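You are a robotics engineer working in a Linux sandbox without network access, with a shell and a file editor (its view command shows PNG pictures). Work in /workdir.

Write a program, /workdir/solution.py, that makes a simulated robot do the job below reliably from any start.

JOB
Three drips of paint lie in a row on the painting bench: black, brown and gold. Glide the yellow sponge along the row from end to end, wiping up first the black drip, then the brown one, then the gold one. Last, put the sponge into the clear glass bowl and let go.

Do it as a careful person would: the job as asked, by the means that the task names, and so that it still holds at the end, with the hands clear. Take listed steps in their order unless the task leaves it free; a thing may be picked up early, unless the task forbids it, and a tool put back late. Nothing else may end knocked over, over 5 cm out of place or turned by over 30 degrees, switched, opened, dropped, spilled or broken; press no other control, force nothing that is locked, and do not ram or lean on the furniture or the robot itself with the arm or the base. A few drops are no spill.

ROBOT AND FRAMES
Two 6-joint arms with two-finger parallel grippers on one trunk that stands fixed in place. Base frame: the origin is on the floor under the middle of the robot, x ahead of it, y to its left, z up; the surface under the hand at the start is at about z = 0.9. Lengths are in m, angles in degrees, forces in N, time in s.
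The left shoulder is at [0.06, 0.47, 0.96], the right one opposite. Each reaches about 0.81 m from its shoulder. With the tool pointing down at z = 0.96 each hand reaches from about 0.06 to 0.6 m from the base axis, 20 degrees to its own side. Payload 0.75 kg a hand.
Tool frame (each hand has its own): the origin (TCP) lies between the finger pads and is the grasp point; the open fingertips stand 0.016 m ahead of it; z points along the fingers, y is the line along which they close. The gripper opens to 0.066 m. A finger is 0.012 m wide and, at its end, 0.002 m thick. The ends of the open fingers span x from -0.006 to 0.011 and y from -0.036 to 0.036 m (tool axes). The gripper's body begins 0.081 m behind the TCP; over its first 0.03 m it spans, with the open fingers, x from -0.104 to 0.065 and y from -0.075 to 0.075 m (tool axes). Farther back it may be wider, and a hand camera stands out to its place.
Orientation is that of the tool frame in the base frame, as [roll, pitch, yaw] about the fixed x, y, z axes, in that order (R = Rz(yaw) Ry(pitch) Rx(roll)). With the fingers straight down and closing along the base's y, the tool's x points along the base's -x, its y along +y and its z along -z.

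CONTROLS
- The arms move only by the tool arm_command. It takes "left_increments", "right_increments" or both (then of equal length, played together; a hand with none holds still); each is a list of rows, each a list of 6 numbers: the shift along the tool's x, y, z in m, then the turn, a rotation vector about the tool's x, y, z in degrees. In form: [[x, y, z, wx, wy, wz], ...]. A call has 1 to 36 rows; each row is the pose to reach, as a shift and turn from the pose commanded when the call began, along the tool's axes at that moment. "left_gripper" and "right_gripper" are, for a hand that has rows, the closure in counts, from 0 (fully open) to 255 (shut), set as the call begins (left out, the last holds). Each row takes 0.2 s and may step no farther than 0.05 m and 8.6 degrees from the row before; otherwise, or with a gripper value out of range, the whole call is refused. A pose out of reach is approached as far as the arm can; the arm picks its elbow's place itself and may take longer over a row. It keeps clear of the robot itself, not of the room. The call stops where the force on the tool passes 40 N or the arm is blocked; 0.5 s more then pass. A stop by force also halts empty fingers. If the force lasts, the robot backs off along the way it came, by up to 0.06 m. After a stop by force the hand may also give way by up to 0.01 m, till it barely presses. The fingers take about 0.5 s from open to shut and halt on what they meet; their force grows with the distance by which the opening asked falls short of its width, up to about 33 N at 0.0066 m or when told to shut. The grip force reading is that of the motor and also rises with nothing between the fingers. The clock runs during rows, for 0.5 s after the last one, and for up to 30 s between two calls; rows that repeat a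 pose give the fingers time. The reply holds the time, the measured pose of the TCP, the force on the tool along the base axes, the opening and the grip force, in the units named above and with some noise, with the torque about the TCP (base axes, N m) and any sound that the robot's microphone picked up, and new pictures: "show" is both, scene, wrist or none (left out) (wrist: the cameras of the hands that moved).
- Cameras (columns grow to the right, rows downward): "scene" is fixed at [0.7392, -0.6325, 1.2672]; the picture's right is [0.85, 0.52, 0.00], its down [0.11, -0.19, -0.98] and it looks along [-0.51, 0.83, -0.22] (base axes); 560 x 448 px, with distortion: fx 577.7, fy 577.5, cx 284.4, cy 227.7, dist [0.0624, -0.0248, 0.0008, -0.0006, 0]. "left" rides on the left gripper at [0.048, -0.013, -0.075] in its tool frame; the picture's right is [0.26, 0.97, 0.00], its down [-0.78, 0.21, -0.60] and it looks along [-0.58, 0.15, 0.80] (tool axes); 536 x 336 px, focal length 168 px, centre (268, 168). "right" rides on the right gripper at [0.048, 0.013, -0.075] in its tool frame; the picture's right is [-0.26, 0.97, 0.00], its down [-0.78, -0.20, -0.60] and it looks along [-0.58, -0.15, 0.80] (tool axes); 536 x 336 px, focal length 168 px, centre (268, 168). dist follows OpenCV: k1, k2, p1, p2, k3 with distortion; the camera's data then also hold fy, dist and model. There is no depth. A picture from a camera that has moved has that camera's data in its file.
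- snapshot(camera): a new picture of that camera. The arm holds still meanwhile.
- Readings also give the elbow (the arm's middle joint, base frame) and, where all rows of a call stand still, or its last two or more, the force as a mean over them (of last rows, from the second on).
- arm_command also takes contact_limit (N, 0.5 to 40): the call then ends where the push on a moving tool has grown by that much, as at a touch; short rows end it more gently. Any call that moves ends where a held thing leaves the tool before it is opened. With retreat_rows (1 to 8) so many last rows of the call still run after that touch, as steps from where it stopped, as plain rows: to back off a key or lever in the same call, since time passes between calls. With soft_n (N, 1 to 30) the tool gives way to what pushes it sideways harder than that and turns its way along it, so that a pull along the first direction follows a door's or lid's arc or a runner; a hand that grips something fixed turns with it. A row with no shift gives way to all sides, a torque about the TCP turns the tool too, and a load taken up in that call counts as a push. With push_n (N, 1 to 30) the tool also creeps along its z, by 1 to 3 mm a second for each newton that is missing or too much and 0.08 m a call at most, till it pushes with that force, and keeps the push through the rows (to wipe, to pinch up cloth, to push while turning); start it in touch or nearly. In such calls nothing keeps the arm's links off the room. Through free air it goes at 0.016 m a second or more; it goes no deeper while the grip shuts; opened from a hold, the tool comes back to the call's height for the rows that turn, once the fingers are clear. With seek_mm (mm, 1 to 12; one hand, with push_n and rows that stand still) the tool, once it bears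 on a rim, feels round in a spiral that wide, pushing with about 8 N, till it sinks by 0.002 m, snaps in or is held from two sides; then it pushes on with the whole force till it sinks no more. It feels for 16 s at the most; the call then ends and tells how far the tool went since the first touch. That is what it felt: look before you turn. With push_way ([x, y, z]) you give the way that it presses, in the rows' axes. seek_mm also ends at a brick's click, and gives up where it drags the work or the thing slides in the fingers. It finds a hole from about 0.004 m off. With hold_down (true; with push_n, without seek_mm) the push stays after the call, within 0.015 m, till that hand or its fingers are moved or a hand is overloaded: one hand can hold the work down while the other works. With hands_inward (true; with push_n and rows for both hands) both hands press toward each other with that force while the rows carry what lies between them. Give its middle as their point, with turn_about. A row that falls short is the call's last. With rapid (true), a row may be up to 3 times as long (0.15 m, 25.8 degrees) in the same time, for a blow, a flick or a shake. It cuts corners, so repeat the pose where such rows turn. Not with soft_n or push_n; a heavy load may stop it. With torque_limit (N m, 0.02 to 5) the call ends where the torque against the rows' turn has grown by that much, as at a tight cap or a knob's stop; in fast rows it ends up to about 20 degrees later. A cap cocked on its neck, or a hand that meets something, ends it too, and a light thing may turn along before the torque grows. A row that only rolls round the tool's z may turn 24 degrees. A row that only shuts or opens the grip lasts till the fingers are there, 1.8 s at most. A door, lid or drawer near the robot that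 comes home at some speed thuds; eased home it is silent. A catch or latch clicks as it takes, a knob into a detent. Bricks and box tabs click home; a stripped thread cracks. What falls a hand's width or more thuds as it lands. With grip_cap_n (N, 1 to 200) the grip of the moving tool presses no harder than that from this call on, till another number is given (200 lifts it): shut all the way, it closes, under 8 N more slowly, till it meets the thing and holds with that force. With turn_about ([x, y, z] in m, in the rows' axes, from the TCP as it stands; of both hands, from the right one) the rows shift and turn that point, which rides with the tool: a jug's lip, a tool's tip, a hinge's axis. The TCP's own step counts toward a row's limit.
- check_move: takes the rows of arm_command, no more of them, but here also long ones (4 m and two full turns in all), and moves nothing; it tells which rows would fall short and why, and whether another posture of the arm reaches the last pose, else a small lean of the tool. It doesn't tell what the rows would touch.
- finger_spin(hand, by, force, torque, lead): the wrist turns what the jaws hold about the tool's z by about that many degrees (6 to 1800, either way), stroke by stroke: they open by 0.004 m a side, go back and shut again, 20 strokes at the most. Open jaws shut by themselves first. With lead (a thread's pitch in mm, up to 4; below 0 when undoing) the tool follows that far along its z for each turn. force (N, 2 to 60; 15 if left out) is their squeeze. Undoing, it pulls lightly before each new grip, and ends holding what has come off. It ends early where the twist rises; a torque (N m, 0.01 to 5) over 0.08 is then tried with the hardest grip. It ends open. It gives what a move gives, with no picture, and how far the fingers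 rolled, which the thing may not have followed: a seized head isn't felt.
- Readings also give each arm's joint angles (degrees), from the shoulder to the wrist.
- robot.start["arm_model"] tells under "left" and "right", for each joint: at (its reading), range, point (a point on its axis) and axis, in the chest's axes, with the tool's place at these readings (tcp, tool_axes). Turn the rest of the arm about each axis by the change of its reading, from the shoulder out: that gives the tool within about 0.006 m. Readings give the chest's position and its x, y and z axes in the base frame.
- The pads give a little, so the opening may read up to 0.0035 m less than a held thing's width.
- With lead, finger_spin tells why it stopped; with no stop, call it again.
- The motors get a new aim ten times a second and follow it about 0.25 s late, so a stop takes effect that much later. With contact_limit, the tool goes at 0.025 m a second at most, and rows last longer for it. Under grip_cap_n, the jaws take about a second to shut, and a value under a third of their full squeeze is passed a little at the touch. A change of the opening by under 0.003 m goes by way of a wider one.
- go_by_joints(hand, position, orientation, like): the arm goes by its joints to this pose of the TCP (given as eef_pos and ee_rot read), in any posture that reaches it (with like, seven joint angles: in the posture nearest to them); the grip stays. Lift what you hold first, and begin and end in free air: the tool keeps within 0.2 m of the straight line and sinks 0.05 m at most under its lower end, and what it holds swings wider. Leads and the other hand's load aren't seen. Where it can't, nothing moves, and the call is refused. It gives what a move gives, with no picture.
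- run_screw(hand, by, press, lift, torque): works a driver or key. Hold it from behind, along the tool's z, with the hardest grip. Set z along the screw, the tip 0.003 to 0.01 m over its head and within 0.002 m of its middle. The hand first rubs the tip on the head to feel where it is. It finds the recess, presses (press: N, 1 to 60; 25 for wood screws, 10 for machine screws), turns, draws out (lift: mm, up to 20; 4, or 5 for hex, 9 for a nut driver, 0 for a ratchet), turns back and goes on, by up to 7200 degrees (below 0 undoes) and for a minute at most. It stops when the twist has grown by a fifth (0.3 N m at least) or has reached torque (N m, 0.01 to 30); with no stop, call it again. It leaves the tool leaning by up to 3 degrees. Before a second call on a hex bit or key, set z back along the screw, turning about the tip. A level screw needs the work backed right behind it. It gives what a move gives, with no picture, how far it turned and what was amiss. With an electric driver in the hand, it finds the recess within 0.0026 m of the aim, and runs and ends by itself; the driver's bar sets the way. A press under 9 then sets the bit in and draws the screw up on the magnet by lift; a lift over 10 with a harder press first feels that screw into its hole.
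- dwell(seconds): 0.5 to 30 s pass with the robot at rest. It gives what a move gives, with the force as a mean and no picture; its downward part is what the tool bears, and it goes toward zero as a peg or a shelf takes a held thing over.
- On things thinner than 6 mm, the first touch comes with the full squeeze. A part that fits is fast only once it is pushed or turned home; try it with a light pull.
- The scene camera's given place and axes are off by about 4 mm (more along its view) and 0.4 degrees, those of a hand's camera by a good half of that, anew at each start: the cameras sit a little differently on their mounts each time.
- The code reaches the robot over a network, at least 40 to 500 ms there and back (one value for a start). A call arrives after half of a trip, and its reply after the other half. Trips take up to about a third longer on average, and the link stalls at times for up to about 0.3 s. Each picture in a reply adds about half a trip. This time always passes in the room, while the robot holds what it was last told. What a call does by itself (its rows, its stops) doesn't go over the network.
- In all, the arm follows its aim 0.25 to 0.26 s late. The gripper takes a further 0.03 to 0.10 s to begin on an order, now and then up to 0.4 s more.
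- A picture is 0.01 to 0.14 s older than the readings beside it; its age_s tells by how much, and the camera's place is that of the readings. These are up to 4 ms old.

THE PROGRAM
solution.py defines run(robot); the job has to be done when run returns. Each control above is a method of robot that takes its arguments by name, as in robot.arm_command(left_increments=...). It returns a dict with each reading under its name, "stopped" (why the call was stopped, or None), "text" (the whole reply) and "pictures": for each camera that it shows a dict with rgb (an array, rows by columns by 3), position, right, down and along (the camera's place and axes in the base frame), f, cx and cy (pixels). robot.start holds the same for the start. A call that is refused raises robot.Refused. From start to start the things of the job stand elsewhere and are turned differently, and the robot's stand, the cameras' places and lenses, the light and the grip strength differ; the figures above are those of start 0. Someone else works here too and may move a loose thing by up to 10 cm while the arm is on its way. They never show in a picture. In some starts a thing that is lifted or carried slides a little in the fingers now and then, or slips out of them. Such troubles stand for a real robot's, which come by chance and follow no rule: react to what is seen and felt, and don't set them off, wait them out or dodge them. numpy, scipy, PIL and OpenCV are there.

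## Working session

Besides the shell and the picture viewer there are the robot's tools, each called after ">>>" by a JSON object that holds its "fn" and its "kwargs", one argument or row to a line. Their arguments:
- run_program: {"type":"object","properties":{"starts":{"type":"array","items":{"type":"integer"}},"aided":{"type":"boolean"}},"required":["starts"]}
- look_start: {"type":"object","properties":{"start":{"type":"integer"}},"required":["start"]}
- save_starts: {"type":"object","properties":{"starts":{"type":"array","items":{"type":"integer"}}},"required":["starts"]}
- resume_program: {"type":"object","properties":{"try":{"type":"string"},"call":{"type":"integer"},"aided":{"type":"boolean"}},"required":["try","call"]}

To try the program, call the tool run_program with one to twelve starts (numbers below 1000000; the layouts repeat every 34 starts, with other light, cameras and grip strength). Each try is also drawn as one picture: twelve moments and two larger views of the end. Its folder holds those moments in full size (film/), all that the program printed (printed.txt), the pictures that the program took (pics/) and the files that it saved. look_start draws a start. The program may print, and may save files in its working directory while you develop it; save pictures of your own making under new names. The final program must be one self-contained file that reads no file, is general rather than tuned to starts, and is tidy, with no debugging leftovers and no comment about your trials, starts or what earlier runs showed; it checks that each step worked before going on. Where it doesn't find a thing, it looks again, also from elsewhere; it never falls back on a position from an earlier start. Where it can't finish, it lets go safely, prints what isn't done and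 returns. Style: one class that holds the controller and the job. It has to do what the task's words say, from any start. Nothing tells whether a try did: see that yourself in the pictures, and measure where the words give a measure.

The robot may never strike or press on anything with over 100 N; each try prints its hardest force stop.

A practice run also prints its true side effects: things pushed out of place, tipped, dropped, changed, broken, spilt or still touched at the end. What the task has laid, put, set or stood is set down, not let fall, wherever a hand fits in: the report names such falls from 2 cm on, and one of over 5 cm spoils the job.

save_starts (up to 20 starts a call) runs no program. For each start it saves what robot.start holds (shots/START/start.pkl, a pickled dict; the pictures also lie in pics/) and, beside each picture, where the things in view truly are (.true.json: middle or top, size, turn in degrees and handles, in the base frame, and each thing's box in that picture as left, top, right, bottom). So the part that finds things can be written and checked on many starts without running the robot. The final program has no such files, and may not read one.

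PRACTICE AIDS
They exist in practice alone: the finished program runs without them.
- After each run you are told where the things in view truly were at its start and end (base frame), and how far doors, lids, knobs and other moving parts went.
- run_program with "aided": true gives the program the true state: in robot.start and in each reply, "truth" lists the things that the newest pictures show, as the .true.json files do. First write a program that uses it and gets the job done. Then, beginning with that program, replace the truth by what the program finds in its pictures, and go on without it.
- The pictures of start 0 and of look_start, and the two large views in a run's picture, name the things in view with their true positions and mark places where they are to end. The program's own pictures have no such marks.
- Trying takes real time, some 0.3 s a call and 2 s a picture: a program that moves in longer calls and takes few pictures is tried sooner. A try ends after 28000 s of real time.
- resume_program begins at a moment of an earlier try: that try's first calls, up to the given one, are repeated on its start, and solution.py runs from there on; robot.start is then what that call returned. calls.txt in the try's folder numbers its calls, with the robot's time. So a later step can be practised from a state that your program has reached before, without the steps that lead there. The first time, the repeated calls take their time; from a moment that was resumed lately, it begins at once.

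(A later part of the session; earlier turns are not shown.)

```bash
cd /workdir; cat dev/core_b.py
```

```text
class WipingJob:
    """The controller of both arms and the job. A step that cannot be done raises RuntimeError."""

    def __init__(self, robot):
        self.robot = robot
        self.readings = robot.start
        pictures = robot.start["pictures"]
        self.models, self.chest_axes = robot.start["arm_model"], np.array(robot.start["chest axes"])
        self.shoulders = {hand: robot.start["chest position"] + self.models[hand]["point"][1] @ self.chest_axes
                          for hand in SIDE}
        self.lags = {hand: 0 * FRICTION_LAG for hand in SIDE}       # how far each joint's aim is ahead of it
        self.openings = dict.fromkeys(SIDE, JAWS_OPEN)              # as last asked for
        self.brightest = dict.fromkeys(SIDE, 0)     # over a hand's pictures; only its open fingers stay dark
        self.mounts = {}
        self.hand_shape = hand_shape()
        self.bench_cells = grid(BENCH_Z, 0.01)
        self.bare = np.zeros(self.bench_cells.shape[:2], bool)      # cells where nothing stands
        self.first_view = self.register("scene", pictures["scene"])
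        for hand in SIDE:
            self.register(hand, pictures[hand])
        self.row = None                 # the middles of the black, brown and gold drip
        self.bowl = None                # the middle of the bowl's rim
        self.known_rings = []           # where the scene camera has seen something like a rim
        self.sponge = None              # how the sponge lies, if that is known
        self.sponge_last = None         # where it was last on the bench, or was lost
        self.hold = None                # how it sits in a hand
        self.busy_hands = set(SIDE)     # hands that are not parked

    # ------------------------------------------------------------ moving

    def pose(self, hand):
        return np.array(self.readings[f"{hand}_eef_pos"]), turn("xyz", self.readings[f"{hand}_ee_rot"])

    def call(self, control, **arguments):
        reply = getattr(self.robot, control)(**arguments)
        if "left_eef_pos" in reply:
            self.readings = reply
        return reply

    def heading(self, hand, position, axes):
        """The tool's heading, counted the short way round from the arm's own bearing."""
        arm = bearing(position - self.shoulders[hand])
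        return arm + wrap(bearing(axes[:, 1]) - 90 - arm)

    def path(self, hand, waypoints, pace):
        """Poses one row apart through the waypoints; the wrist never turns past its back."""
        poses = []
        for (start, start_axes), (end, end_axes) in zip([self.pose(hand), *waypoints], waypoints):
            first, last = self.heading(hand, start, start_axes), self.heading(hand, end, end_axes)
            lean = turn("z", -first) @ start_axes
            tip = Rotation.from_matrix(turn("z", -last) @ end_axes @ lean.T).as_rotvec()
            angle = np.linalg.norm(np.degrees(tip) + (last - first) * UP)
            count = 1 + int(max(np.linalg.norm(end - start) / ROW_SHIFT, angle / ROW_TURN) / pace)
            poses += [(start + share * (end - start),
                       turn("z", first + share * (last - first)) @ Rotation.from_rotvec(share * tip).as_matrix() @ lean)
                      for share in np.arange(1, count + 1) / count]
        return poses

    def lead(self, hand, poses):
        """The poses, each put ahead by what friction will hold back in the joints that change direction."""
        angles, first_lag = np.array(self.readings[f"{hand}_joint angles"]), self.lags[hand]
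        led = []
        for (start, start_axes), (end, end_axes) in zip([self.pose(hand), *poses], poses):
            effect = np.kron(np.eye(2), self.chest_axes.T) @ jacobian(self.models[hand], angles)
            step = np.r_[end - start, Rotation.from_matrix(end_axes @ start_axes.T).as_rotvec()]
            change = np.linalg.lstsq(effect, step, rcond=0.003)[0]
            angles = angles + change
            self.lags[hand] = np.clip(self.lags[hand] + 3 * change, -FRICTION_LAG, FRICTION_LAG)
            ahead = effect @ (self.lags[hand] - first_lag)
            led.append((end + ahead[:3], Rotation.from_rotvec(ahead[3:]).as_matrix() @ end_axes))
        return led

    def play(self, hand, poses, **options):
        """Send the poses as rows; give the reason if the arm stopped short, else None.

        The rows are reckoned from the measured pose, so each move also makes up for what
        the one before fell short.
        """
        origin, axes = self.pose(hand)
        for first in range(0, len(poses), 20):
            part = poses[first:first + 20]
            options[f"{hand}_increments"] = [
                np.r_[(position - origin) @ axes, Rotation.from_matrix(axes.T @ aim).as_rotvec(degrees=True)].tolist()
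                for position, aim in part]
            if "push_n" in options:
                options["push_way"] = (-UP @ axes).tolist()
            reply = self.call("arm_command", **options)
            if reply["stopped"] or "out of reach" in reply["text"]:
                self.lags[hand] = 0 * FRICTION_LAG
                return reply["stopped"] or "out of reach"
            origin, axes = part[-1]
        return None

    def move(self, hand, *waypoints, pace=0.7, rest=0, **options):
        """Move through (position, axes) waypoints; tell whether the arm got to the end."""
        poses = [self.ease_wrist(hand, *pose) for pose in self.path(hand, waypoints, pace)]
        for _ in range(4):
            rows = self.path(hand, self.lead(hand, poses), 1)
            stop = self.play(hand, rows + rows[-1:] * rest, **options)
            if not stop or "left the tool" not in stop:
                return not stop
            # Foam that only yields or slides ends a call too: while it is felt, the move goes on.
            self.call("dwell", seconds=0.5)
            if not self.feels_sponge(hand):
                break
            here, facing = self.pose(hand)
            poses = poses[np.argmin([np.linalg.norm(np.c_[position - here, 0.1 * (axes - facing)])
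                                     for position, axes in poses]):]
        return False

    def settle(self, hand, pose, tolerance, pace=0.7):
        """Move to a pose, and correct what the soft joints miss it by; tell whether that went without a stop."""
        for _ in range(3):
            if not self.move(hand, pose, pace=pace):
                return False
            if np.linalg.norm(self.pose(hand)[0] - pose[0]) < tolerance:
                break
        return True

    def set_jaws(self, hand, opening):
        """Open fully, or close with a capped force: that keeps the fingers steady on foam."""
        self.openings[hand] = opening
        self.play(hand, [self.pose(hand)], grip_cap_n=200 if opening == JAWS_OPEN else PINCH_N,
                  **{f"{hand}_gripper": round(255 * (1 - opening / JAWS_OPEN))})
        self.call("dwell", seconds=0.5)

    def ease_wrist(self, hand, position, axes):
        """The pose, leant outward as far as the wrist's bend demands."""
        outward = Rotation.from_rotvec(unit(np.cross(position - self.shoulders[hand], UP)), degrees=True).as_matrix()
        for _ in range(45):
            if self.posture(hand, position, axes).bend < WRIST_BEND + 2:
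                break
            axes = outward @ axes
        return position, axes

    def above(self, hand, pose, z, reach=WRIST_REACH - 0.025):
        """The pose raised to at least z, and drawn toward the shoulder as far as the reach demands."""
        position, axes = np.r_[pose[0][:2], max(z, pose[0][2])], pose[1]
        wrist = position - HAND * axes[:, 2] - self.shoulders[hand]
        excess = np.linalg.norm(wrist[:2]) - np.sqrt(reach ** 2 - wrist[2] ** 2)
        return position - max(excess, 0) * unit(wrist * [1, 1, 0]), axes

    def travel(self, hand, goal, low=False):
        """Go up, across and down to the goal: over everything, or low where the way is free."""
        ends = (self.pose(hand), goal)
        across = [self.above(hand, end, goal[0][2] + 0.01, WRIST_REACH) for end in ends]
        if not (low and all(self.clears_bowl(position, axes) and self.is_bare(position, 0.045)
                            and self.posture(hand, position, axes).bend > 15
                            for position, axes in self.path(hand, across, 0.6))):
            across = [self.above(hand, end, RIM_Z + 0.075) for end in ends]
        risen = across[0][0][2] - ends[0][0][2] < 0.01 or self.settle(hand, across[0], 0.015)
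        return risen and self.move(hand, across[1]) and self.move(hand, goal, pace=0.5)

    def park(self, hand):
        """Take an empty hand to its own side, out of the other's way."""
        if hand in self.busy_hands:
            self.travel(hand, (self.shoulders[hand] + [0.22, 0, 0.18], tool_axes(0, 0)))
            self.busy_hands.remove(hand)

    def park_hands(self):
        for hand in SIDE:
            self.park(hand)

    def take_turn(self, hand):
        """Make room for this hand to work."""
        for other in self.busy_hands - {hand}:
            self.park(other)
        self.busy_hands.add(hand)

    # ------------------------------------------------------------ planning

    def posture(self, hand, position, axes):
        """The arm at this pose of the tool: the wrist's distance and the joints' angles (degrees)."""
        wrist = position - HAND * axes[:, 2] - self.shoulders[hand]
        span, out = np.linalg.norm(wrist), unit(wrist * [1, 1, 0])
        fold = np.clip((UPPER_ARM ** 2 + span ** 2 - FOREARM ** 2) / (2 * UPPER_ARM * span), -1, 1)
        rise = np.arcsin(wrist[2] / span) + np.arccos(fold)
        forearm = unit(wrist - UPPER_ARM * (np.cos(rise) * out + np.sin(rise) * UP))
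        sideways = np.cross(UP, out)
        roll = np.arctan2(sideways @ axes[:, 2], np.cross(sideways, forearm) @ axes[:, 2])
        return Record(span=span, out=wrist @ out, rise=np.degrees(rise), roll=np.degrees(roll),
                      bend=np.degrees(np.arccos(forearm @ axes[:, 2])),
                      twist=np.degrees(np.arccos(sideways @ axes[:, 1])))

    def reaches(self, hand, position, axes):
        """Whether the arm gets there, away from its joints' ends and from a straight wrist."""
        arm = self.posture(hand, position, axes)
        return (0.17 < arm.span < WRIST_REACH and arm.out > 0.1 and arm.rise > 12 and 18 < arm.bend < WRIST_BEND
                and abs(arm.roll) < 80 and arm.twist < 120)

    def clears_bowl(self, position, axes, gap=0.025):
        """Whether the hand, and a sponge in it, stay off the bowl."""
        sponge = sponge_shape(SPONGE_FLAT, SPONGE_FLAT[2]) @ turn("z", 90 - bearing(axes[:, 1]))
        points = position + np.vstack([self.hand_shape @ axes.T, sponge + 0.013 * axes[:, 2]])
        return not np.any((apart(points, self.bowl) < RIM_RADIUS + gap) & (points[:, 2] < RIM_Z + gap / 2))

    def is_bare(self, place, radius):
        """Whether the bench round a place has been seen to be empty."""
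        points = np.r_[place[:2], BENCH_Z] + np.array([circle(radius, 16), circle(radius / 2, 16)])
        cells = np.rint((points - self.bench_cells[0, 0])[..., :2] / 0.01).astype(int)
        cells = np.clip(cells, 0, np.array(self.bare.shape) - 1)
        return self.bare[cells[..., 0], cells[..., 1]].all()

    @staticmethod
    def grip_pose(centre, axes, lean, size=SPONGE_FLAT, depth=GRIP_DEPTH, roll=0, across=0.0):
        """The tool's pose across the waist of a sponge that lies so.

        It may be rolled about the sponge's length and shifted; the depth is the lower fingertip's.
        """
        tool = turn("x", roll) @ tool_axes(0, lean)
        finger = FINGERTIP * [1, -np.sign(roll), 1]
        return centre + axes @ ([0, finger[1] + across, size[2] / 2 - depth] - tool @ finger), axes @ tool

    def can_hold_at(self, hand, lean, place, heading, gap=0.025, roll=0):
        """Whether this hand, leaning so, can hold the sponge on the bench there."""
        pose = self.grip_pose(np.r_[place[:2], BENCH_Z + SPONGE_FLAT[2] / 2], turn("z", heading), lean, roll=roll)
        return self.reaches(hand, *pose) and self.clears_bowl(*pose, gap)

    def plan_grip(self, grips, place, yaw, gap=0.025):
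        """The first (hand, lean) that can take a sponge lying there, with its heading and way in, or None."""
        for hand, lean in grips:
            out = unit((place - self.shoulders[hand]) * [1, 1, 0])
            for heading in sorted((yaw, yaw + 180), key=lambda angle: abs(wrap(angle - bearing(out)))):
                outward = 1 if wrap(heading - bearing(out)) < 0 else -1
                if all(self.can_hold_at(hand, lean, place + spare * out, heading, gap) for spare in (0, gap)):
                    for way in (outward, -outward):
                        if self.can_hold_at(hand, lean, place, heading, gap, roll=22 * way):
                            return hand, lean, heading, way
        return None

    def plan_stroke(self, hand, lean, run_in, run_out, least_angle):
        """(place, heading) of the sponge from before the black drip to past the gold one, or None."""
        way = unit(self.row[2] - self.row[0])
        start, end = self.row[0] - run_in * way, self.row[2] + run_out * way
        order = 1 if apart(end, self.shoulders[hand]) > apart(start, self.shoulders[hand]) else -1
        far_heading = bearing((end if order > 0 else start) - self.shoulders[hand])
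        for near, far in product(sorted(range(-100, 101, 20), key=abs), sorted(range(-32, 33, 8), key=abs)):
            headings = far_heading + far + np.linspace(near, 0, 9)[::order]
            stroke = list(zip(np.linspace(start, end, 9), headings))
            if (abs(wrap(2 * (headings - bearing(way)))).min() >= 2 * least_angle
                    and all(self.can_hold_at(hand, lean, *stop) for stop in stroke[::-order])):
                return stroke
        return None

    def wiping_grips(self):
        """The (hand, lean) pairs that can glide along the whole row, the best first."""
        grips = []
        for kind in STROKES + CRAMPED_STROKES:
            if kind in STROKES or not grips:
                grips += [grip for grip in product(SIDE, LEANS) if grip not in grips and self.plan_stroke(*grip, *kind)]
        return grips

    def plan_handover(self, grips):
        """A free (place, heading) off the row where the held sponge can be left for one of the grips."""
        hand, lean = self.hold.hand, self.hold.lean
        places = grid(BENCH_Z, 0.025, (0.25, 0.6), (-0.35, 0.35)).reshape(-1, 3)
        places = [place for place in places[np.argsort(apart(places, self.sponge_last) + 0.7 * places[:, 0])]
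                  if apart(np.linspace(self.row[0], self.row[2], 7), place).min() > 0.105]
        headings = bearing(self.pose(hand)[1][:, 1]) - 90 + np.array([0, -25, 25, -50, 50, -75, 75, -100, 100])
        for room, grip in product((0.08, 0.06, 0.04), grips):
            for place in places:
                if self.is_bare(place, room):
< truncated lines 265-407 >
...-1, 1], [1, 1, 1]] @ axes.T - sponge.centre) @ sponge.axes

    def astride(self, hand):
        """Whether the sponge is seen to lie square between the open fingers, with neither on top of it."""
        if self.sight_sponge(hand) > 0.025:
            return False
        along, across, up = self.fingertips(hand, self.sponge).T
        return abs(along.mean()) < 0.012 and abs(across).min() > self.sponge.size[1] / 2 - 0.0006 and np.ptp(up) < 0.006

    def steer(self, hand, lean, way, stages):
        """Take the open fingers through stages about the sponge, rolled to this side; tell whether they got through."""
        return all(self.move(hand, self.grip_pose(self.sponge.centre, self.sponge.axes, lean, self.sponge.size,
                                                  depth, way * roll, way * across))
                   for depth, roll, across in stages)

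    def sink_in(self, hand, lean):
        """Lower the open fingers beside the sponge to the grip's depth; tell whether they got there."""
        def aim(depth):
            return self.grip_pose(self.sponge.centre, self.sponge.axes, lean, self.sponge.size, depth)

        def shortfall():
            return self.fingertips(hand, self.sponge)[:, 2].mean() - self.sponge.size[2] / 2 + GRIP_DEPTH

        if not (self.move(hand, aim(GRIP_DEPTH - 0.003)) and self.settle(hand, aim(GRIP_DEPTH), 0.003)):
            return False
        return all(shortfall() < 0.001 or self.move(hand, aim(GRIP_DEPTH + 0.001)) for _ in range(2))

    def pinch(self, hand, lean):
        """Close on the sponge and try the grip with a small lift; tell whether it is firm."""
        self.set_jaws(hand, PINCH_LIMIT * self.sponge.size[1])
        self.bare |= apart(self.bench_cells, self.sponge.centre) < 0.075
        position, axes = self.pose(hand)
        level = turn("z", bearing(self.sponge.axes[:, 0]))
        self.hold = Record(hand=hand, lean=lean, z=self.sponge.centre[2], size=self.sponge.size,
                           offset=(position - self.sponge.centre) @ level, axes=level.T @ axes)
        self.rise(hand, (position, axes), EASE_OFF)
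        if self.holding() and not self.feels_sponge(hand, FIRM_N):
            self.release()
        return self.holding()

    def pick(self, hand, lean, heading, way):
        """Bring the open fingers round the sponge, by sight, and pinch it; tell whether it is held.

        The jaws barely span it. So one finger goes down beside it first and nudges it along,
        which leaves all the room there is to the other finger as the hand rolls upright.
        """
        self.take_turn(hand)
        self.sponge.axes = turn("z", heading)
        position, axes = self.grip_pose(self.sponge.centre, self.sponge.axes, lean, self.sponge.size, -0.055, 22 * way)
        back = 0.05 * np.tan(np.radians(lean)) * self.sponge.axes[:, 0]
        self.travel(hand, self.above(hand, (position - back, axes), BENCH_Z, WRIST_REACH))
        if not (self.sight_sponge(hand) < 0.04 and self.steer(hand, lean, way, APPROACH)
                and self.sight_sponge(hand) < 0.012):
            return False
        before = self.sponge
        if self.steer(hand, lean, way, ROLL_IN) and self.astride(hand) and self.sink_in(hand, lean):
            return self.pinch(hand, lean)
        self.let_go(hand, before)
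        return False

    def held_pose(self, place, heading, lift=0.0):
        """The tool's pose that puts the held sponge flat on the bench, or `lift` above it."""
        level = turn("z", heading)
        return np.r_[place[:2], self.hold.z + lift] + level @ self.hold.offset, level @ self.hold.axes

    def note_slide(self, view):
        """Bring the held sponge's place in the fingers up to date from that hand's view."""
        position, axes = self.pose(self.hold.hand)
        level = axes @ self.hold.axes.T
        slide = slide_along(view, position - level @ self.hold.offset, level, self.hold.size)
        self.hold.offset = self.hold.offset - [slide, 0, 0]

    def touch_down(self, place, heading):
        """Carry the sponge there and press it on the bench; tell whether it is still held."""
        hand = self.hold.hand
        hover = self.held_pose(place, heading, 0.025)
        for _ in range(3):
            if self.holding() and self.travel(hand, hover, low=True):
                break
        for lift in (0.015, 0.005):
            if self.holding():
                self.move(hand, self.held_pose(place, heading, lift))
        for _ in range(8):
            if self.holding():
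                before = self.pose(hand)
                self.move(hand, before, rest=5, push_n=PRESS_N)
                if before[0][2] - self.pose(hand)[0][2] < 0.002:
                    break
        return self.holding()

    def rise(self, hand, pose, by):
        """Go to the pose raised by so much."""
        self.settle(hand, self.above(hand, pose, pose[0][2] + by, WRIST_REACH + 0.005), 0.003)

    def clear_of_sponge(self, hand):
        """Whether both open fingertips are seen to be off the sponge."""
        view = self.look(hand)
        seen = find_sponge(view, self.sponge)
        if not seen:
            self.rise(hand, self.pose(hand), 0.015)
            return not rides_along(view, self.look(hand))
        self.sponge = seen
        gaps = abs(self.fingertips(hand, seen)) - np.array(seen.size) / 2
        return (gaps > [0.008, 0.0035, 0.002]).any(1).all()

    def let_go(self, hand, sponge):
        """Open, and lift the fingers off a sponge that lies about so.

        It may come along. Jammed askew between the open jaws, it is squared by another pinch and
        slides out. Hooked on one fingertip, so that the pinch is empty, it slips off a little higher.
        """
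        self.sponge, pose = sponge, self.pose(hand)
        height = sponge.size[2] / 2 - self.fingertips(hand, sponge)[:, 2].min() + 0.009
        self.set_jaws(hand, JAWS_OPEN)
        for _ in range(16):
            self.rise(hand, pose, height)
            if self.clear_of_sponge(hand):
                return
            self.set_jaws(hand, PINCH_LIMIT * sponge.size[1])
            height += 0.001 if self.feels_sponge(hand) else 0.004
            self.set_jaws(hand, JAWS_OPEN)
        self.busy_hands.remove(hand)    # it stays where it is, so as not to carry the sponge off
        raise RuntimeError("the sponge clings to the fingers")

    def release(self):
        """Let go of the sponge, which is held just off its rest."""
        hold, self.hold = self.hold, None
        position, axes = self.pose(hold.hand)
        level = turn("z", bearing((axes @ hold.axes.T)[:, 0]))
        self.sponge_last = position - level @ hold.offset - EASE_OFF * UP
        self.let_go(hold.hand, Record(centre=self.sponge_last, axes=level, size=hold.size))

    def set_down(self, place, heading):
        if self.touch_down(place, heading):
            self.rise(self.hold.hand, self.pose(self.hold.hand), EASE_OFF)
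            self.release()

    def hand_over(self, grips):
        """Set the held sponge down where one of these grips can take it."""
        self.set_down(*self.plan_handover(grips))

    def fetch(self, grips):
        """Get the sponge into one of these (hand, lean) grips, moving it within reach first if need be."""
        any_grip, failed = [(hand, lean) for lean in LEANS for hand in SIDE], []
        for _ in range(12):
            if not self.sponge:
                self.locate_sponge()
            place, yaw = self.sponge.centre, bearing(self.sponge.axes[:, 0])
            plans = (self.plan_grip([grip for grip in choice if failed.count(grip) < 2], place, yaw, gap)
                     for choice, gap in ((grips, 0.025), (grips, 0.005), (any_grip, 0.025), (any_grip, -0.01)))
            plan = next(filter(None, plans), None)
            if not plan:
                raise RuntimeError("neither hand can get at the sponge")
            if not self.pick(*plan):
                failed.append(plan[:2])
            elif plan[:2] in grips:
                return
            else:
                self.hand_over(grips)
                failed.clear()
        raise RuntimeError("the sponge could not be gripped")

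    # ------------------------------------------------------------ the job

    def glide(self):
        """One stroke over the whole row, pressing all the way; tell whether it got to the end."""
        hand = self.hold.hand
        self.watch_scene()
        strokes = (self.plan_stroke(hand, self.hold.lean, *kind) for kind in STROKES[1:] + CRAMPED_STROKES)
        stroke = next(filter(None, strokes), None)
        if not stroke or not self.touch_down(*stroke[0]):
            return False
        if not self.feels_sponge(hand, FIRM_N):
            self.set_down(*stroke[0])
            return False
        for stops in (stroke[1:2], stroke[2:], stroke[-1:]):
            lift = self.pose(hand)[0][2] - self.held_pose(*stops[0])[0][2]
            self.move(hand, *(self.held_pose(*stop, lift) for stop in stops), pace=0.33, push_n=PRESS_N)
            if not self.holding():
                return False
        self.sponge_last = stroke[-1][0]
        return apart(self.pose(hand)[0], self.held_pose(*stroke[-1])[0]) < 0.02

    def wipe_row(self):
        for _ in range(5):
            grips = self.wiping_grips()
            if not grips:
                raise RuntimeError("neither hand reaches along the whole row")
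            self.fetch(grips)
            whole = self.glide()
            if self.hold:
                hand = self.hold.hand
                self.hand_over(self.bowl_grips() if whole else self.wiping_grips())
                self.park(hand)
            if whole and self.row_is_clean():
                return
        raise RuntimeError("the row did not come clean")

    def bowl_grips(self):
        """The most upright (hand, lean) pairs that can hold the sponge over the bowl."""
        hand = self.nearer_hand(self.bowl)
        over, outward = self.bowl + 0.06 * UP, turn("z", bearing(self.bowl - self.shoulders[hand]))
        return [(hand, lean) for lean in LEANS
                if self.posture(hand, *self.grip_pose(over, outward, lean)).span < WRIST_REACH][:3]

    def sight_rim(self, view):
        """Update the bowl's place from the view of a hand near it; tell whether its rim shows there."""
        for reach, support in ((0.018, 0.12), (0.14, 0.25)):
            for rim in find_rims(view, *(self.bowl[:2, None] + [-reach, reach])):
                if rim.support > support and rim.clarity > 0.7:
                    self.bowl = rim.centre
                    return True
        return False

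    def lower_into_bowl(self):
        """Carry the sponge over the bowl and lower it, by sight, onto the bowl's wall; tell whether it got there."""
        hand, size = self.hold.hand, self.hold.size
        heading = bearing(self.bowl - self.shoulders[hand])

        def aim(height, aside=0.0):
            """The pose with the sponge's underside so high over the rim."""
            place = self.bowl - aside * SIDE[hand] * turn("z", heading)[:, 1]
            return self.held_pose(place, heading, place[2] + height + size[2] / 2 - self.hold.z)

        def sees_rim():
            if not self.holding():
                return False
            view = self.look(hand)
            self.note_slide(view)
            return self.sight_rim(view)

        def centre_at(height):
            for _ in range(4):
                if not (self.move(hand, aim(height)) and sees_rim()):
                    return False
                if apart(self.pose(hand)[0], aim(height)[0]) < 0.003:
                    return True
            return False

        # From right above, the sponge hides most of the rim, so the first look is from beside it.
        for lookout in product((0.045, 0.1), (0.07, -0.07)):
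            self.watch_scene()
            if (self.holding() and self.travel(hand, self.above(hand, aim(*lookout), BENCH_Z, WRIST_REACH))
                    and sees_rim() and self.move(hand, aim(0.035)) and centre_at(0.015)
                    and self.move(hand, aim(0.003)) and centre_at(-0.012)):
                depths = np.linspace(0.027, SEAT_DEPTH - EASE_OFF + size[2] / 2, 3)
                return all(self.move(hand, aim(-depth)) for depth in depths) and self.holding()
        return False

    def sponge_in_bowl(self, hand):
        """Whether this hand, from above, sees the sponge within the rim."""
        view = self.look_at(hand, self.bowl, 0.12) or self.look(hand)
        self.sight_rim(view)
        green, yellow, dark = colour_masks(view["rgb"])
        inside = project(view, self.bowl + np.array([circle(radius, 24) for radius in (0.01, 0.02, 0.03, 0.04)]))
        return sample(green | yellow, inside).sum() > 0.25 * sample(~dark, inside).sum()

    def put_in_bowl(self):
        for _ in range(5):
            self.fetch(self.bowl_grips())
            hand = self.hold.hand
            if self.lower_into_bowl():
                self.release()
            if self.holding():
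                self.hand_over(self.bowl_grips())
                self.locate_bowl()
            elif self.sponge_in_bowl(hand):
                self.park(hand)
                return
            self.park_hands()
            self.locate_sponge()
        raise RuntimeError("the sponge did not go into the bowl")

    def survey(self):
        """Find the row, the bowl and the sponge. What doesn't show is looked for beyond the row's ends first."""
        self.locate_row()
        for drip in self.row:
            self.bare |= apart(self.bench_cells, drip) < 0.05
        # From afar the glass is faint and easily mistaken, so a hand always takes a closer look.
        bowls = find_bowls(self.first_view)
        self.bowl = bowls[0] if bowls else 2 * self.row[2] - self.row[0] + [-0.07, 0, 0.04]
        self.locate_bowl()
        self.known_rings = [rim.place for rim in find_rims(self.first_view) if rim.support > 0.4]
        self.sponge = find_sponge(self.first_view)
        self.sponge_last = self.sponge.centre if self.sponge else 2 * self.row[0] - self.row[2]

    def give_up(self):
        """Set a held sponge down and take the hands away."""
        try:
            if self.hold:
                position, axes = self.pose(self.hold.hand)
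                self.set_down(position, bearing(axes[:, 1]) - 90)
            self.park_hands()
        except (RuntimeError, self.robot.Refused) as trouble:
            print(f"The hands are not clear ({trouble}).")

    def run(self):
        undone = ["wiping up the drips", "putting the sponge into the bowl"]
        try:
            self.survey()
            for step in (self.wipe_row, self.put_in_bowl):
                step()
                undone.pop(0)
        except (RuntimeError, self.robot.Refused) as trouble:
            print(f"Not done: {' and '.join(undone)} ({trouble}).")
            self.give_up()


def run(robot):
    WipingJob(robot).run()
```

```bash
cd /workdir; sed -n 258,412p dev/core_b.py
```

```text
        places = grid(BENCH_Z, 0.025, (0.25, 0.6), (-0.35, 0.35)).reshape(-1, 3)
        places = [place for place in places[np.argsort(apart(places, self.sponge_last) + 0.7 * places[:, 0])]
                  if apart(np.linspace(self.row[0], self.row[2], 7), place).min() > 0.105]
        headings = bearing(self.pose(hand)[1][:, 1]) - 90 + np.array([0, -25, 25, -50, 50, -75, 75, -100, 100])
        for room, grip in product((0.08, 0.06, 0.04), grips):
            for place in places:
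                if self.is_bare(place, room):
                    for heading in headings:
                        if self.can_hold_at(hand, lean, place, heading) and all(
                                self.plan_grip([grip], place, heading + askew) for askew in (-8, 8)):
                            return place, heading
        raise RuntimeError("there is no free place to hand the sponge over")

    # ------------------------------------------------------------ looking

    def look(self, camera):
        """A new view from the scene camera or a hand's."""
        picture = self.call("snapshot", camera=camera)["pictures"][camera]
        return self.register(camera, picture)

    def register(self, camera, picture):
        """Make a view of a picture, and note where it shows the bench to be empty."""
        view = picture
        if camera in SIDE:
            if self.openings[camera] == JAWS_OPEN:
                self.brightest[camera] = np.maximum(self.brightest[camera], picture["rgb"].mean(2))
                self.mounts[camera] = calibrate_mount(picture, self.brightest[camera], SIDE[camera])
            view = dict(carried(self.mounts[camera], *self.pose(camera)), rgb=picture["rgb"])
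        if view["position"][2] > BENCH_Z + 0.2:
            self.bare |= bare_bench(*tint(view, self.bench_cells))
        return view

    def look_at(self, hand, target, distance):
        """A view from an empty hand with the target in front of the fingers, or None if out of reach."""
        for lean, heading in product((20, 30, 40, 10, 0, 50), (-15, -40, 10, -65)):
            axes = tool_axes(heading * SIDE[hand], lean)
            position = target - axes @ [0.035 - 0.13 * distance, 0, distance]
            if position[2] > RIM_Z + 0.06 and self.reaches(hand, position, axes):
                self.take_turn(hand)
                self.travel(hand, (position, axes))
                return self.look(hand)
        return None

    def nearer_hand(self, place):
        return min(SIDE, key=lambda hand: apart(place, self.shoulders[hand]))

    def search(self, near):
        """Views of the whole working area from the free hands, beginning at a place."""
        places = grid(BENCH_Z + 0.03, 0.13, (0.32, 0.6), (-0.39, 0.4)).reshape(-1, 3)[::2]
        for place in [near, *places[np.argsort(apart(places, near))]]:
            view = self.look_at(self.nearer_hand(place), place, 0.25)
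            if view:
                yield view

    def locate_row(self):
        seen = find_drips(self.first_view)
        self.row = find_row(seen)
        if self.row is not None:
            return
        guess = np.mean([drip.centre for drip in seen], 0) if seen else np.array([0.45, 0, BENCH_Z])
        rows = (find_row(find_drips(view)) for view in self.search(guess))
        rough = next((row for row in rows if row is not None), None)
        if rough is None:
            raise RuntimeError("the row of drips is nowhere to be seen")
        seen += find_drips(self.look("scene"))
        # The hands' places are less certain than the scene camera's: any drip that it shows pins the row down.
        pins = {k: drip.centre - place for drip in seen for k, place in enumerate(rough)
                if apart(drip.centre, place) < 0.04}
        if len(pins) > 1:
            slope, shift = np.polyfit(list(pins), list(pins.values()), 1)
            self.row = rough + shift + np.outer(range(3), slope)
            return
        views = [self.look_at(hand, rough[1], 0.2) for hand in SIDE]
        rows = [find_row(find_drips(view)) for view in views if view]
        self.row = np.mean([row for row in rows if row is not None] or [rough], 0)
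        for k, shift in pins.items():
            self.row = self.row + rough[k] + shift - self.row[k]

    def locate_bowl(self):
        """Find the bowl anew: with the free hands, else in the scene camera's view."""
        found = next(filter(None, map(find_bowls, self.search(self.bowl))), None) or find_bowls(self.look("scene"))
        if not found:
            raise RuntimeError("the glass bowl is nowhere to be seen")
        self.bowl = found[0]

    def watch_scene(self):
        """A new scene view. A rim that newly shows near the bowl's place means that someone has shifted it."""
        view = self.look("scene")
        found = [place for place in find_bowls(view)
                 if apart(place, self.bowl) < 0.15 and all(apart(place, ring) > 0.02 for ring in self.known_rings)]
        self.known_rings += found
        self.bowl = min(found, key=lambda place: apart(place, self.bowl), default=self.bowl)
        return view

    def locate_sponge(self):
        """Find the sponge anew: in the scene camera's view, else with the hands."""
        self.sponge = find_sponge(self.watch_scene())
        if not self.sponge:
            self.sponge = next(filter(None, map(find_sponge, self.search(self.sponge_last))), None)
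        if not self.sponge:
            raise RuntimeError("the sponge is nowhere to be seen")

    def row_is_clean(self):
        """Whether bare bench shows where each drip was. Specks left over draw the next stroke toward them."""
        patches = self.row[:, None] + np.vstack([circle(radius, 16) for radius in (0.005, 0.012, 0.02)])
        clean = np.zeros(3, bool)
        hands = sorted(SIDE, key=lambda hand: hand not in self.busy_hands)
        closer_views = (self.look_at(hand, self.row[~clean].mean(0), 0.22) for hand in hands)
        for view in filter(None, chain([self.watch_scene()], closer_views)):
            specks = find_specks(view, self.row)
            if specks:
                self.row = self.row + 0.6 * np.mean(specks, 0)
                return False
            clean |= bare_bench(*tint(view, patches)).mean(1) > 0.9
            if clean.all():
                return True
        return False

    # ------------------------------------------------------------ handling the sponge

    def feels_sponge(self, hand, force=1):
        """Whether the jaws are held apart, or press with more than this force."""
        return (self.readings[f"{hand}_width"] > self.openings[hand] + 0.003
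                or self.readings[f"{hand}_grip_force"] > force)

    def holding(self):
        """Whether the fingers still feel the sponge. If not, they rise and open, and it counts as lost."""
        if self.hold and not self.feels_sponge(self.hold.hand):
            hand = self.hold.hand
            self.hold = self.sponge = None
            self.sponge_last = np.r_[self.pose(hand)[0][:2], BENCH_Z]
            self.move(hand, self.above(hand, self.pose(hand), RIM_Z + 0.075))
            self.set_jaws(hand, JAWS_OPEN)
        return self.hold is not None

    def sight_sponge(self, hand):
        """Update the sponge's pose from this hand's camera; give how far it is from where it was thought to be."""
        before = self.sponge
        self.sponge = find_sponge(self.look(hand), before)
        if not self.sponge:
            return np.inf
        self.sponge_last = self.sponge.centre
        if self.sponge.axes[:, 0] @ before.axes[:, 0] < 0:
            self.sponge.axes = self.sponge.axes @ turn("z", 180)
        return apart(self.sponge.centre, before.centre) + 0.06 * apart(self.sponge.axes[:, 0], before.axes[:, 0])

    def fingertips(self, hand, sponge):
        """The two open fingertips in the sponge's axes, from its middle."""
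        position, axes = self.pose(hand)
        return (position + FINGERTIP * [[1, -1, 1], [1, 1, 1]] @ axes.T - sponge.centre) @ sponge.axes

    def astride(self, hand):
        """Whether the sponge is seen to lie square between the open fingers, with neither on top of it."""
        if self.sight_sponge(hand) > 0.025:
            return False
```

```bash
cd /workdir; sed -n 1,260p dev/core_a.py
```

```text
"""Wipe a row of three paint drips with the sponge, then put the sponge into the glass bowl.

The scene camera gives the layout. The sponge is about as wide as the jaws open and the arms
are soft, so gripping and placing are steered by the hand cameras, relative to the fingers.
Where one arm cannot do the next step, the sponge is handed over by way of the bench.
"""
from itertools import chain, permutations, product
from types import SimpleNamespace as Record

import cv2
import numpy as np
from scipy import ndimage
from scipy.optimize import least_squares
from scipy.spatial.transform import Rotation

UP = np.array([0.0, 0.0, 1.0])
SIDE = {"left": 1, "right": -1}

# The things of the job (m).
BENCH_Z = 0.9
SPONGE_FLAT = (0.095, 0.065, 0.032)
SPONGE_ON_EDGE = (0.095, 0.032, 0.065)
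SCOURER = 0.006                     # thickness of the sponge's green layer
RIM_RADIUS = 0.0635
RIM_Z = BENCH_Z + 0.079
SEAT_DEPTH = 0.041                  # of the sponge's middle under the rim, when it rests in the bowl

# The robot (m). Tool-frame figures are the left hand's; the right one is its mirror image.
UPPER_ARM, FOREARM, HAND = 0.306, 0.300, 0.200
WRIST_REACH, WRIST_BEND = 0.595, 121
JAWS_OPEN = 0.066
ROW_SHIFT, ROW_TURN = 0.048, 8.3    # the most that one row may hold
FRICTION_LAG = np.array([0.05, 0.75, 0, 0.45, 0.1, 0.3, 0.25])      # degrees by which a moving joint trails
FINGERTIP = np.array([0.005, 0.034, 0.018])
FINGER_EDGES = np.array([
    [[0.0172, -0.034, -0.0087], [0.0079, -0.034, 0.0181], [-0.0035, -0.034, 0.0185], [-0.0057, -0.034, 0.0041]],
    [[-0.0081, 0.034, -0.0079], [-0.0026, 0.034, 0.0178], [0.0080, 0.034, 0.0173], [0.0153, 0.034, -0.0070]]])
GRIP_DEPTH = 0.019                  # of the fingertips under the sponge's top
PINCH_N, PINCH_LIMIT = 7, 0.5       # the grip, and the share of its width that the sponge keeps at least
FIRM_N = 3                          # jaws at their limit that press with less have the sponge by its edge only
LEANS = (0, 10, 20, 30, 35, 40, 45, 50)
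PRESS_N = 2                         # the joints' friction adds some newtons to this
EASE_OFF = 0.015                    # how far the hand is above the sponge's rest when it opens
# The open fingers' way round the sponge: the lower tip's depth, the roll and the shift across.
APPROACH = ((-0.035, 22, -0.006), (-0.02, 22, -0.006))
ROLL_IN = ((-0.005, 21, -0.006), (0.007, 20, -0.004), (0.008, 17, 0.002), (0.0095, 12, 0.005), (0.011, 6, 0.008),
           (0.013, 0, 0.010))
# Strokes, the best first: the run before the black drip and past the gold one, and the least angle between
# the sponge's length and the row (set across it, the sponge sweeps a wider track). The first has reach to spare.
STROKES = ((0.085, 0.06, 26), (0.07, 0.045, 26), (0.07, 0.03, 26), (0.04, 0.025, 26))
CRAMPED_STROKES = ((0.04, 0.025, 0), (0.01, 0.005, 0))


# ---------------------------------------------------------------- geometry

def unit(vectors):
    return vectors / (np.linalg.norm(vectors, axis=-1, keepdims=True) + 1e-12)


def apart(a, b):
    """Distance along the bench."""
    return np.linalg.norm((a - b)[..., :2], axis=-1)


def wrap(degrees):
    return (degrees + 180) % 360 - 180


def bearing(vector):
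    return np.degrees(np.arctan2(vector[1], vector[0]))


def turn(axis, degrees):
    return Rotation.from_euler(axis, degrees, degrees=True).as_matrix()


def tool_axes(heading, lean):
    """Fingers down, then leant by `lean` degrees so that they point toward `heading`."""
    return turn("z", heading) @ turn("y", 180 - lean)


def jacobian(model, angles):
    """The TCP's shift and turn per degree of each joint, in the chest's axes."""
    points, axes = np.vstack([model["point"], model["tcp"]]), np.array(model["axis"])
    for k, angle in enumerate(angles - model["at"]):
        swing = Rotation.from_rotvec(angle * axes[k], degrees=True)
        points[k:], axes[k:] = points[k] + swing.apply(points[k:] - points[k]), swing.apply(axes[k:])
    return np.radians(np.hstack([np.cross(axes, points[-1] - points[:-1]), axes]).T)


def grid(z, step, x=(0.15, 0.8), y=(-0.65, 0.65)):
    xs, ys = np.meshgrid(np.arange(*x, step), np.arange(*y, step), indexing="ij")
    return np.stack([xs, ys, np.full_like(xs, z)], -1)


def circle(radius, count):
    angles = np.linspace(0, 2 * np.pi, count, endpoint=False)
    return radius * np.stack([np.cos(angles), np.sin(angles), np.zeros(count)], 1)


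def sponge_shape(size, depth):
    """Points whose convex hull is the upper `depth` of the rounded sponge, about its middle."""
    corner, bevel = 0.008, 0.0017
    around = circle(1, 20) @ turn("z", 9)
    middles = np.sign(around) * (np.array(size) / 2 - corner)
    levels = ((0, bevel), (0.3 * bevel, 0.3 * bevel), (bevel, 0), (depth, 0))
    return np.vstack([middles + (corner - inset) * around + (size[2] / 2 - down) * UP
                      for down, inset in levels])


def hand_shape():
    """Points on the outside of the hand (fingers, rail, camera, motor), in the tool frame."""
    slices = ((0.018, -0.01, 0.011, 0.036), (-0.02, -0.015, 0.018, 0.055), (-0.05, -0.025, 0.025, 0.068),
              (-0.075, -0.04, 0.035, 0.075), (-0.11, -0.04, 0.035, 0.075), (-0.065, 0.03, 0.065, 0.03),
              (-0.11, -0.104, 0.065, 0.03), (-0.16, -0.04, 0.04, 0.04), (-0.21, -0.04, 0.04, 0.04))
    return np.array([(x, y, z) for z, low, high, half in slices
                     for x in np.linspace(low, high, 3) for y in np.linspace(-half, half, 5)])


# ---------------------------------------------------------------- cameras

def project(view, points):
    offset = points - view["position"]
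    depth = np.maximum(offset @ view["along"], 1e-3)
    x, y = offset @ view["right"] / depth, offset @ view["down"] / depth
    if "dist" in view:
        k1, k2, p1, p2, k3 = view["dist"]
        x, y = np.clip(x, -0.9, 0.9), np.clip(y, -0.9, 0.9)
        r2 = x * x + y * y
        gain = 1 + r2 * (k1 + r2 * (k2 + r2 * k3))
        x, y = (x * gain + 2 * p1 * x * y + p2 * (r2 + 2 * x * x),
                y * gain + p1 * (r2 + 2 * y * y) + 2 * p2 * x * y)
    return np.stack([view["f"] * x + view["cx"], view.get("fy", view["f"]) * y + view["cy"]], -1) - 0.5


def on_plane(view, pixels, z):
    """Where the rays through the pixels meet the level plane at height z."""
    lens = np.array([[view["f"], 0, view["cx"]], [0, view.get("fy", view["f"]), view["cy"]], [0, 0, 1]])
    xy = cv2.undistortPoints(pixels.reshape(-1, 1, 2) + 0.5, lens, np.array(view.get("dist", np.zeros(5))))[:, 0]
    rays = xy[:, :1] * view["right"] + xy[:, 1:] * view["down"] + view["along"]
    return view["position"] + rays * (z - view["position"][2]) / np.minimum(rays[:, 2:], -1e-3)


def sample(image, pixels):
    """The image at a table of pixel places; 0 outside it."""
    pixels = pixels.astype(np.float32)
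    return cv2.remap(image.astype(np.float32), pixels[..., 0], pixels[..., 1], cv2.INTER_LINEAR)


def carried(mount, position, axes):
    """A hand camera's view in the base frame, for this pose of its tool."""
    return dict(mount, position=position + axes @ mount["position"],
                **{name: axes @ mount[name] for name in ("right", "down", "along")})


def calibrate_mount(picture, brightness, side):
    """A hand camera in its tool frame, shifted till the open fingers lie where they show as dark."""
    mount = dict(position=np.array([0.0477, -0.0126 * side, -0.075]),
                 right=np.array([0.2561 * side, 0.9667, 0.0]),
                 down=np.array([-0.7758, 0.2055 * side, -0.5965]),
                 along=np.array([-0.5766, 0.1528 * side, 0.8026]),
                 f=picture["f"], cx=picture["cx"], cy=picture["cy"], on_hand=True)
    shares = np.linspace(0.2, 0.8, 8)[:, None]
    spans = [span for edge in FINGER_EDGES * [1, side, 1] for span in zip(edge, edge[1:])]
    points = np.vstack([a + shares * (b - a) for a, b in spans])
    normals = unit(np.repeat([project(mount, b) - project(mount, a) for a, b in spans], len(shares), 0))
    normals = normals[:, ::-1] * [side, -side]

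    def misfit(shift, found, sharp):
        return np.r_[((project(mount, points - shift) - found) * normals).sum(1)[sharp], shift / 0.004]

    shift = np.zeros(3)
    for reach in (12, 5, 3):
        steps = np.arange(-reach, reach + 0.01, 0.25)
        expected = project(mount, points - shift)
        profiles = sample(brightness, expected[:, None] + normals[:, None] * steps[:, None])
        rise = ndimage.gaussian_filter1d(profiles, 3, axis=1, order=1, mode="nearest")
        found = expected + normals * steps[rise.argmax(1)][:, None]
        shift = least_squares(misfit, shift, loss="cauchy", f_scale=reach / 6, x_scale=0.001,
                              args=(found, rise.max(1) > 2)).x
    return dict(mount, position=mount["position"] + shift)


# ---------------------------------------------------------------- finding things

def colour_masks(rgb):
    """Which pixels are green, which yellow, and which as dark as the robot."""
    r, g, b = cv2.split(cv2.GaussianBlur(rgb.astype(np.float32), (0, 0), 0.7))
    green = (g > 1.15 * r + 3) & (g > 1.08 * b + 2)
    yellow = (g > 1.45 * b + 4) & (r < 1.45 * g) & ~green
    return green, yellow, (r < 0.45 * np.percentile(r, 75)) & ~green & ~yellow


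def tint(view, points):
    """How much lighter, redder and bluer than the bench a table of points looks (log ratios)."""
    plain = view["rgb"] * ~np.any(colour_masks(view["rgb"]), 0)[..., None]
    bench = sample(plain, project(view, grid(BENCH_Z, 0.01, (0.28, 0.58), (-0.45, 0.45))))
    bench = bench[bench.min(-1) > 50]
    reference = np.median(bench, 0) if len(bench) else view["rgb"].mean((0, 1))
    r, g, b = np.moveaxis(np.log((sample(view["rgb"], project(view, points)) + 8) / (reference + 8)), -1, 0)
    return g, r - g, b - g


def bare_bench(light, red, blue):
    return (light > -0.4) & (light < 0.3) & (abs(red) < 0.055) & (abs(blue) < 0.1)


def stands_on_bench(view, place):
    around = np.r_[place[:2], BENCH_Z] + circle(0.09, 24)
    return bare_bench(*tint(view, around[None])).mean() > 0.15


def blobs(mask, least):
    """The connected parts of a mask, largest first."""
    _, labels, stats, _ = cv2.connectedComponentsWithStats(mask.astype(np.uint8))
    areas = stats[1:, cv2.CC_STAT_AREA]
    return [labels == 1 + k for k in np.argsort(-areas) if areas[k] >= least]


def outline(rgb, mask, hidden):
    """Sub-pixel points on a blob's edge, without those where something may hide it."""
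    contour = max(cv2.findContours(mask.astype(np.uint8), cv2.RETR_EXTERNAL, cv2.CHAIN_APPROX_NONE)[0], key=len)
    points = ndimage.gaussian_filter1d(contour[:, 0].astype(float), 1.5, axis=0, mode="wrap")
    normals = unit(np.roll(points, -1, 0) - np.roll(points, 1, 0))[:, ::-1] * [-1, 1]
    steps = np.arange(-2.0, 4.01, 0.5)
    places = points[:, None] + normals[:, None] * steps[:, None]
    profiles = sample(rgb, places)
    outer = profiles[:, -2:].mean(1, keepdims=True)
    change = profiles[:, :2].mean(1, keepdims=True) - outer
    inside = np.clip(((profiles - outer) * change).sum(2) / ((change ** 2).sum(2) + 1e-6), 0, 1)
    points = points + normals * (steps[0] - 0.25 + 0.5 * inside.sum(1))[:, None]
    return points[sample(~hidden, places[:, -2:]).min(1) > 0.9]


def hull_distance(corners, points):
    """How far the points lie outside the convex hull of the corners."""
    hull = corners[cv2.convexHull(corners.astype(np.float32), returnPoints=False)[:, 0]]
    normals = unit(np.roll(hull, -1, 0) - hull)[:, ::-1] * [1, -1]
    return (points @ normals.T - (hull * normals).sum(1)).max(1)


def fit_sponge(view, mask, hidden, size, depth, expected=None):
    """The pose in which the sponge's upper `depth` has this blob's outline, or None."""
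    spots = on_plane(view, np.argwhere(mask)[::3, ::-1], BENCH_Z + size[2] - depth / 2)
    box_middle, _, box_yaw = cv2.minAreaRect(1000 * spots[:, :2].astype(np.float32))
    middle = np.r_[np.divide(box_middle, 1000), BENCH_Z + size[2] / 2]
    edge = outline(view["rgb"], mask, hidden)
    guesses = [np.r_[expected.centre, 0, 0, bearing(expected.axes[:, 0])]] if expected else []
    if 0.015 < np.median(apart(spots, middle)) < 0.08 and 0.1 < middle[0] < 0.75 and abs(middle[1]) < 0.6:
        guesses += [np.r_[middle, 0, 0, box_yaw + more] for more in (0, 45, 90, 135)]
    if len(edge) < 30 or not guesses:
        return None
    edge = edge[::1 + len(edge) // 200]
    shape = sponge_shape(size, depth)
    height_slack, tilt_slack = (0.03, 0.2) if "on_hand" in view else (0.002, 0.005)

    def pose(values):
        return values[:3], Rotation.from_rotvec([*values[3:5], 0]).as_matrix() @ turn("z", values[5])

    def corners(values):
```

```bash
cd /workdir/dev; ls; cat dbg.py; cat tr; cat t41.py; cat t51.py
```

```text
base.py
bowl.npy
common.py
core_a.py
core_a.v1
core_a.v2
core_a.v3
core_a.v4
core_a.v5
core_a.v6
core_a.v7
core_a.v8
core_b.py
core_b.v1
core_b.v2
core_b.v3
core_b.v4
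core_b.v5
core_b.v6
core_b.v7
core_b.v8
dbg.py
e1.py
e10.py
e11.py
e12.py
e13.py
e14.py
e15.py
e16.py
e17.py
e18.py
e2.py
e3.py
e4.py
e5.py
e6.py
e7.py
e8.py
e9.py
ed.py
exp_speck.py
exp_weak.py
moves.pkl
rows.pkl
sh.py
sh2.py
show.py
t1.py
t10.py
t11.py
t12.py
t13.py
t14.py
t15.py
t16.py
t17.py
t18.py
t19.py
t2.py
t20.py
t21.py
t22.py
t23.py
t24.py
t25.py
t26.py
t27.py
t28.py
t29.py
t3.py
t30.py
t31.py
t32.py
t33.py
t34.py
t35.py
t36.py
t37.py
t38.py
t39.py
t4.py
t40.py
t41.py
t42.py
t43.py
t44.py
t45.py
t46.py
t47.py
t48.py
t49.py
t49b.py
t5.py
t50.py
t51.py
t52.py
t53.py
t54.py
t55.py
t56.py
t57.py
t58.pkl
t58.py
t59.py
t6.py
t60.py
t61.py
t62.py
t63.py
t64.py
t65.py
t7.py
t8.py
t9.py
tr
vis.py


import pickle, time
np.set_printoptions(precision=3, suppress=True, linewidth=200)
class Dbg(WipingJob):
    def __init__(self, robot):
        self.log = [('start', robot.start)]; self.lines = []
        super().__init__(robot)
    def say(self, *a):
        self.lines.append(f"[{len(self.log)-1} {self.readings['time_s']}] " + ' '.join(map(str, a)))
    def truth(self, name):
        for x in self.log[-1][1].get('truth', []):
            if name in x['name']: return x['centre']
        return ''
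    def call(self, control, **k):
        o = super().call(control, **k); self.log.append((control, o)); o['args'] = k
        if control == 'arm_command':
            h = 'left' if 'left_increments' in k else 'right'
            self.say('  .', h[0], len(k[h + '_increments']), 'P' if 'push_n' in k else '', o[h + '_eef_pos'], o[h + '_ee_rot'], 'F', o[h + '_contact_force'], o[h + '_width'], o[h + '_grip_force'], self.truth('sponge'))
            b = self.truth('glass')
            if b and b != getattr(self, 'tb', None): self.tb = b; self.say('TRUE BOWL', b)
            extra = [l for l in o['text'].split('\n') if not l.startswith(('left_', 'right_', 'chest', 'time_s', 'left joints', 'right joints', 'stops so far'))]
            if extra or o['stopped']: self.say('!!', o['stopped'] or extra)
        elif control == 'snapshot':
            o['pose'] = {h: self.pose(h) for h in SIDE}; o['mounts'] = dict(self.mounts)
        return o
    def move(self, hand, *w, **k):
        r = super().move(hand, *w, **k)
        if not k.get('push_n'):
            e = self.pose(hand)[0] - w[-1][0]; self.log[-1][1]['miss'] = e
            if np.linalg.norm(e) > 0.008: self.say('miss', (e * 1000).round())
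        return r
def short(x):
    if isinstance(x, Record):
        return '{' + ' '.join(f'{k}={short(Rotation.from_matrix(v).as_euler("xyz", degrees=True).round(1) if k == "axes" else v)}' for k, v in vars(x).items() if k != 'size' or v != SPONGE_FLAT) + '}'
    if isinstance(x, dict): return 'view'
    if isinstance(x, (list, tuple)): return '(' + ','.join(short(v) for v in x[:4]) + ('..)' if len(x) > 4 else ')')
    if isinstance(x, float): return f'{x:.3f}'
    return str(x).replace('\n', '')
def trace(name, attr=None):
    def f(self, *a, **k):
        r = getattr(WipingJob, name)(self, *a, **k)
        self.say(name, short(a), '->', short(r), short(getattr(self, attr)) if attr else ''); return r
    if hasattr(WipingJob, name): setattr(Dbg, name, f)
for n in 'wiping_grips plan_handover sight_sponge pick glide row_is_clean look_at let_go touch_down sponge_in_bowl clear_of_sponge astride lower_into_bowl'.split(): trace(n)
trace('sight_rim', 'bowl'); trace('locate_row', 'row'); trace('locate_bowl', 'bowl'); trace('survey', 'bowl'); trace('watch_scene', 'bowl'); trace('locate_sponge', 'sponge')
class Replay:
    def __init__(self, robot, folder, n):
        self.real = robot; self.Refused = robot.Refused
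        self.old = pickle.load(open(f'/workdir/runs/{folder}/log.pkl', 'rb'))[:n + 1]; self.start = self.old.pop(0)[1]
    def __getattr__(self, name):
        def f(**k):
            if not self.old: return getattr(self.real, name)(**k)
            n, o = self.old.pop(0); assert n == name, (n, name); return o
        return f
def run(robot):
    j = Dbg(Replay(robot, *REPLAY) if 'REPLAY' in globals() else robot)
    try: (EXP(j) if 'EXP' in globals() else j.run())
    finally:
        open('trace.txt', 'w').write('\n'.join(j.lines) + '\n'); pickle.dump(j.log, open('log.pkl', 'wb'))
#!/bin/bash
# tr RUN START FROM TO [nomoves]
f=$(printf "/workdir/runs/%03d_start%s/trace.txt" $1 $2)
grep -v 'stops so far' $f | awk -F'[][ ]' -v a=${3:-0} -v b=${4:-9999} '$2>=a && $2<=b' | { if [ -n "$5" ]; then grep -v '   \. ' | grep -v 'sight_sponge.*{' | grep -v watch_scene; else cat; fi; } | sed 's/, /,/g; s/  */ /g; s/\[ /[/g; s/centre=//; s/axes=//; s/error=//; s/sight_sponge ([^)]*) ->/SS/; s/^\[\([0-9]*\) [0-9.]*\]/\1/' | cut -c1-150
# one-line digest per start
import sys,re,glob,numpy as np
for n in sys.argv[1:]:
  for f in sorted(glob.glob(f'/workdir/runs/{int(n):03d}_*/trace.txt')):
    out=[]; P=[]; held=False; top=0
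    for l in open(f):
        m=re.search(r'\. (.) \d+ (P?) ?\[([-\d., ]+)\]',l)
        if m:
            z=float(m.group(3).split(',')[2]); top=max(top,z)
            if m.group(2): P.append(z)
            last=z
        elif '] pick' in l: a=l.split('(')[1].split(','); out.append(f" {a[0][0]}{a[1]}{'' if 'True' in l else 'X'}"); z0=last; top=0
        elif 'astride' in l and 'False' in l: out.append('a')
        elif 'touch_down' in l: out.append('^' if top>1.02 else '_'); top=0
        elif '] glide' in l: out.append(f"G{(min(P or [z0])-z0)*1000:.0f}{'' if 'True' in l else 'X'}"); P=[]; top=0
        elif 'free_fingertips' in l: out.append(str(l.count('True')))
        elif 'clear_of_sponge' in l: out.append('+' if 'True' in l else '0')
        elif 'left the tool' in l: out.append('~')
        elif 'passed its limit' in l: out.append('!')
        elif '!!' in l: out.append('?')
        elif 'lower_into' in l: out.append('B' if 'True' in l else 'BX')
        elif 'row_is_clean' in l: out.append('C' if 'True' in l else 'CX')
        elif 'sponge_in_bowl' in l: out.append('I' if 'True' in l else 'IX')
        elif 'look_at' in l: out.append('o')
        elif 'locate_sponge' in l: out.append('S')
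    print(re.search(r'start(\d+)',f).group(1)+':'+''.join(out))
# before/after top views of the row, from the scene pictures
import sys,glob,re,json,numpy as np,cv2
from common import sheet,label,project
ims=[]
for d in sorted(glob.glob(f'/workdir/runs/{int(sys.argv[1]):03d}_*')):
    F=sorted(glob.glob(d+'/film/*.png')); cam={k:np.array(v) for k,v in json.load(open(d+'/pics/000_scene.json')).items()}
    uv=project(cam,[[x,y,.9] for x in (.33,.52) for y in (-.33,.25)]); c=uv.mean(0); 
    for f in (F[0],F[-1]):
        im=cv2.imread(f)[...,::-1][:,70:570]; im=cv2.resize(im,(560,448),interpolation=cv2.INTER_CUBIC)
        x0=int(np.clip(c[0]-160,0,240)); y0=int(np.clip(c[1]-95,0,448-170))
        ims.append(label(im[y0:y0+170,x0:x0+320],d.split('start')[1] if f==F[0] else ''))
sheet(ims,4,'/workdir/out/a.png',1.15)
```

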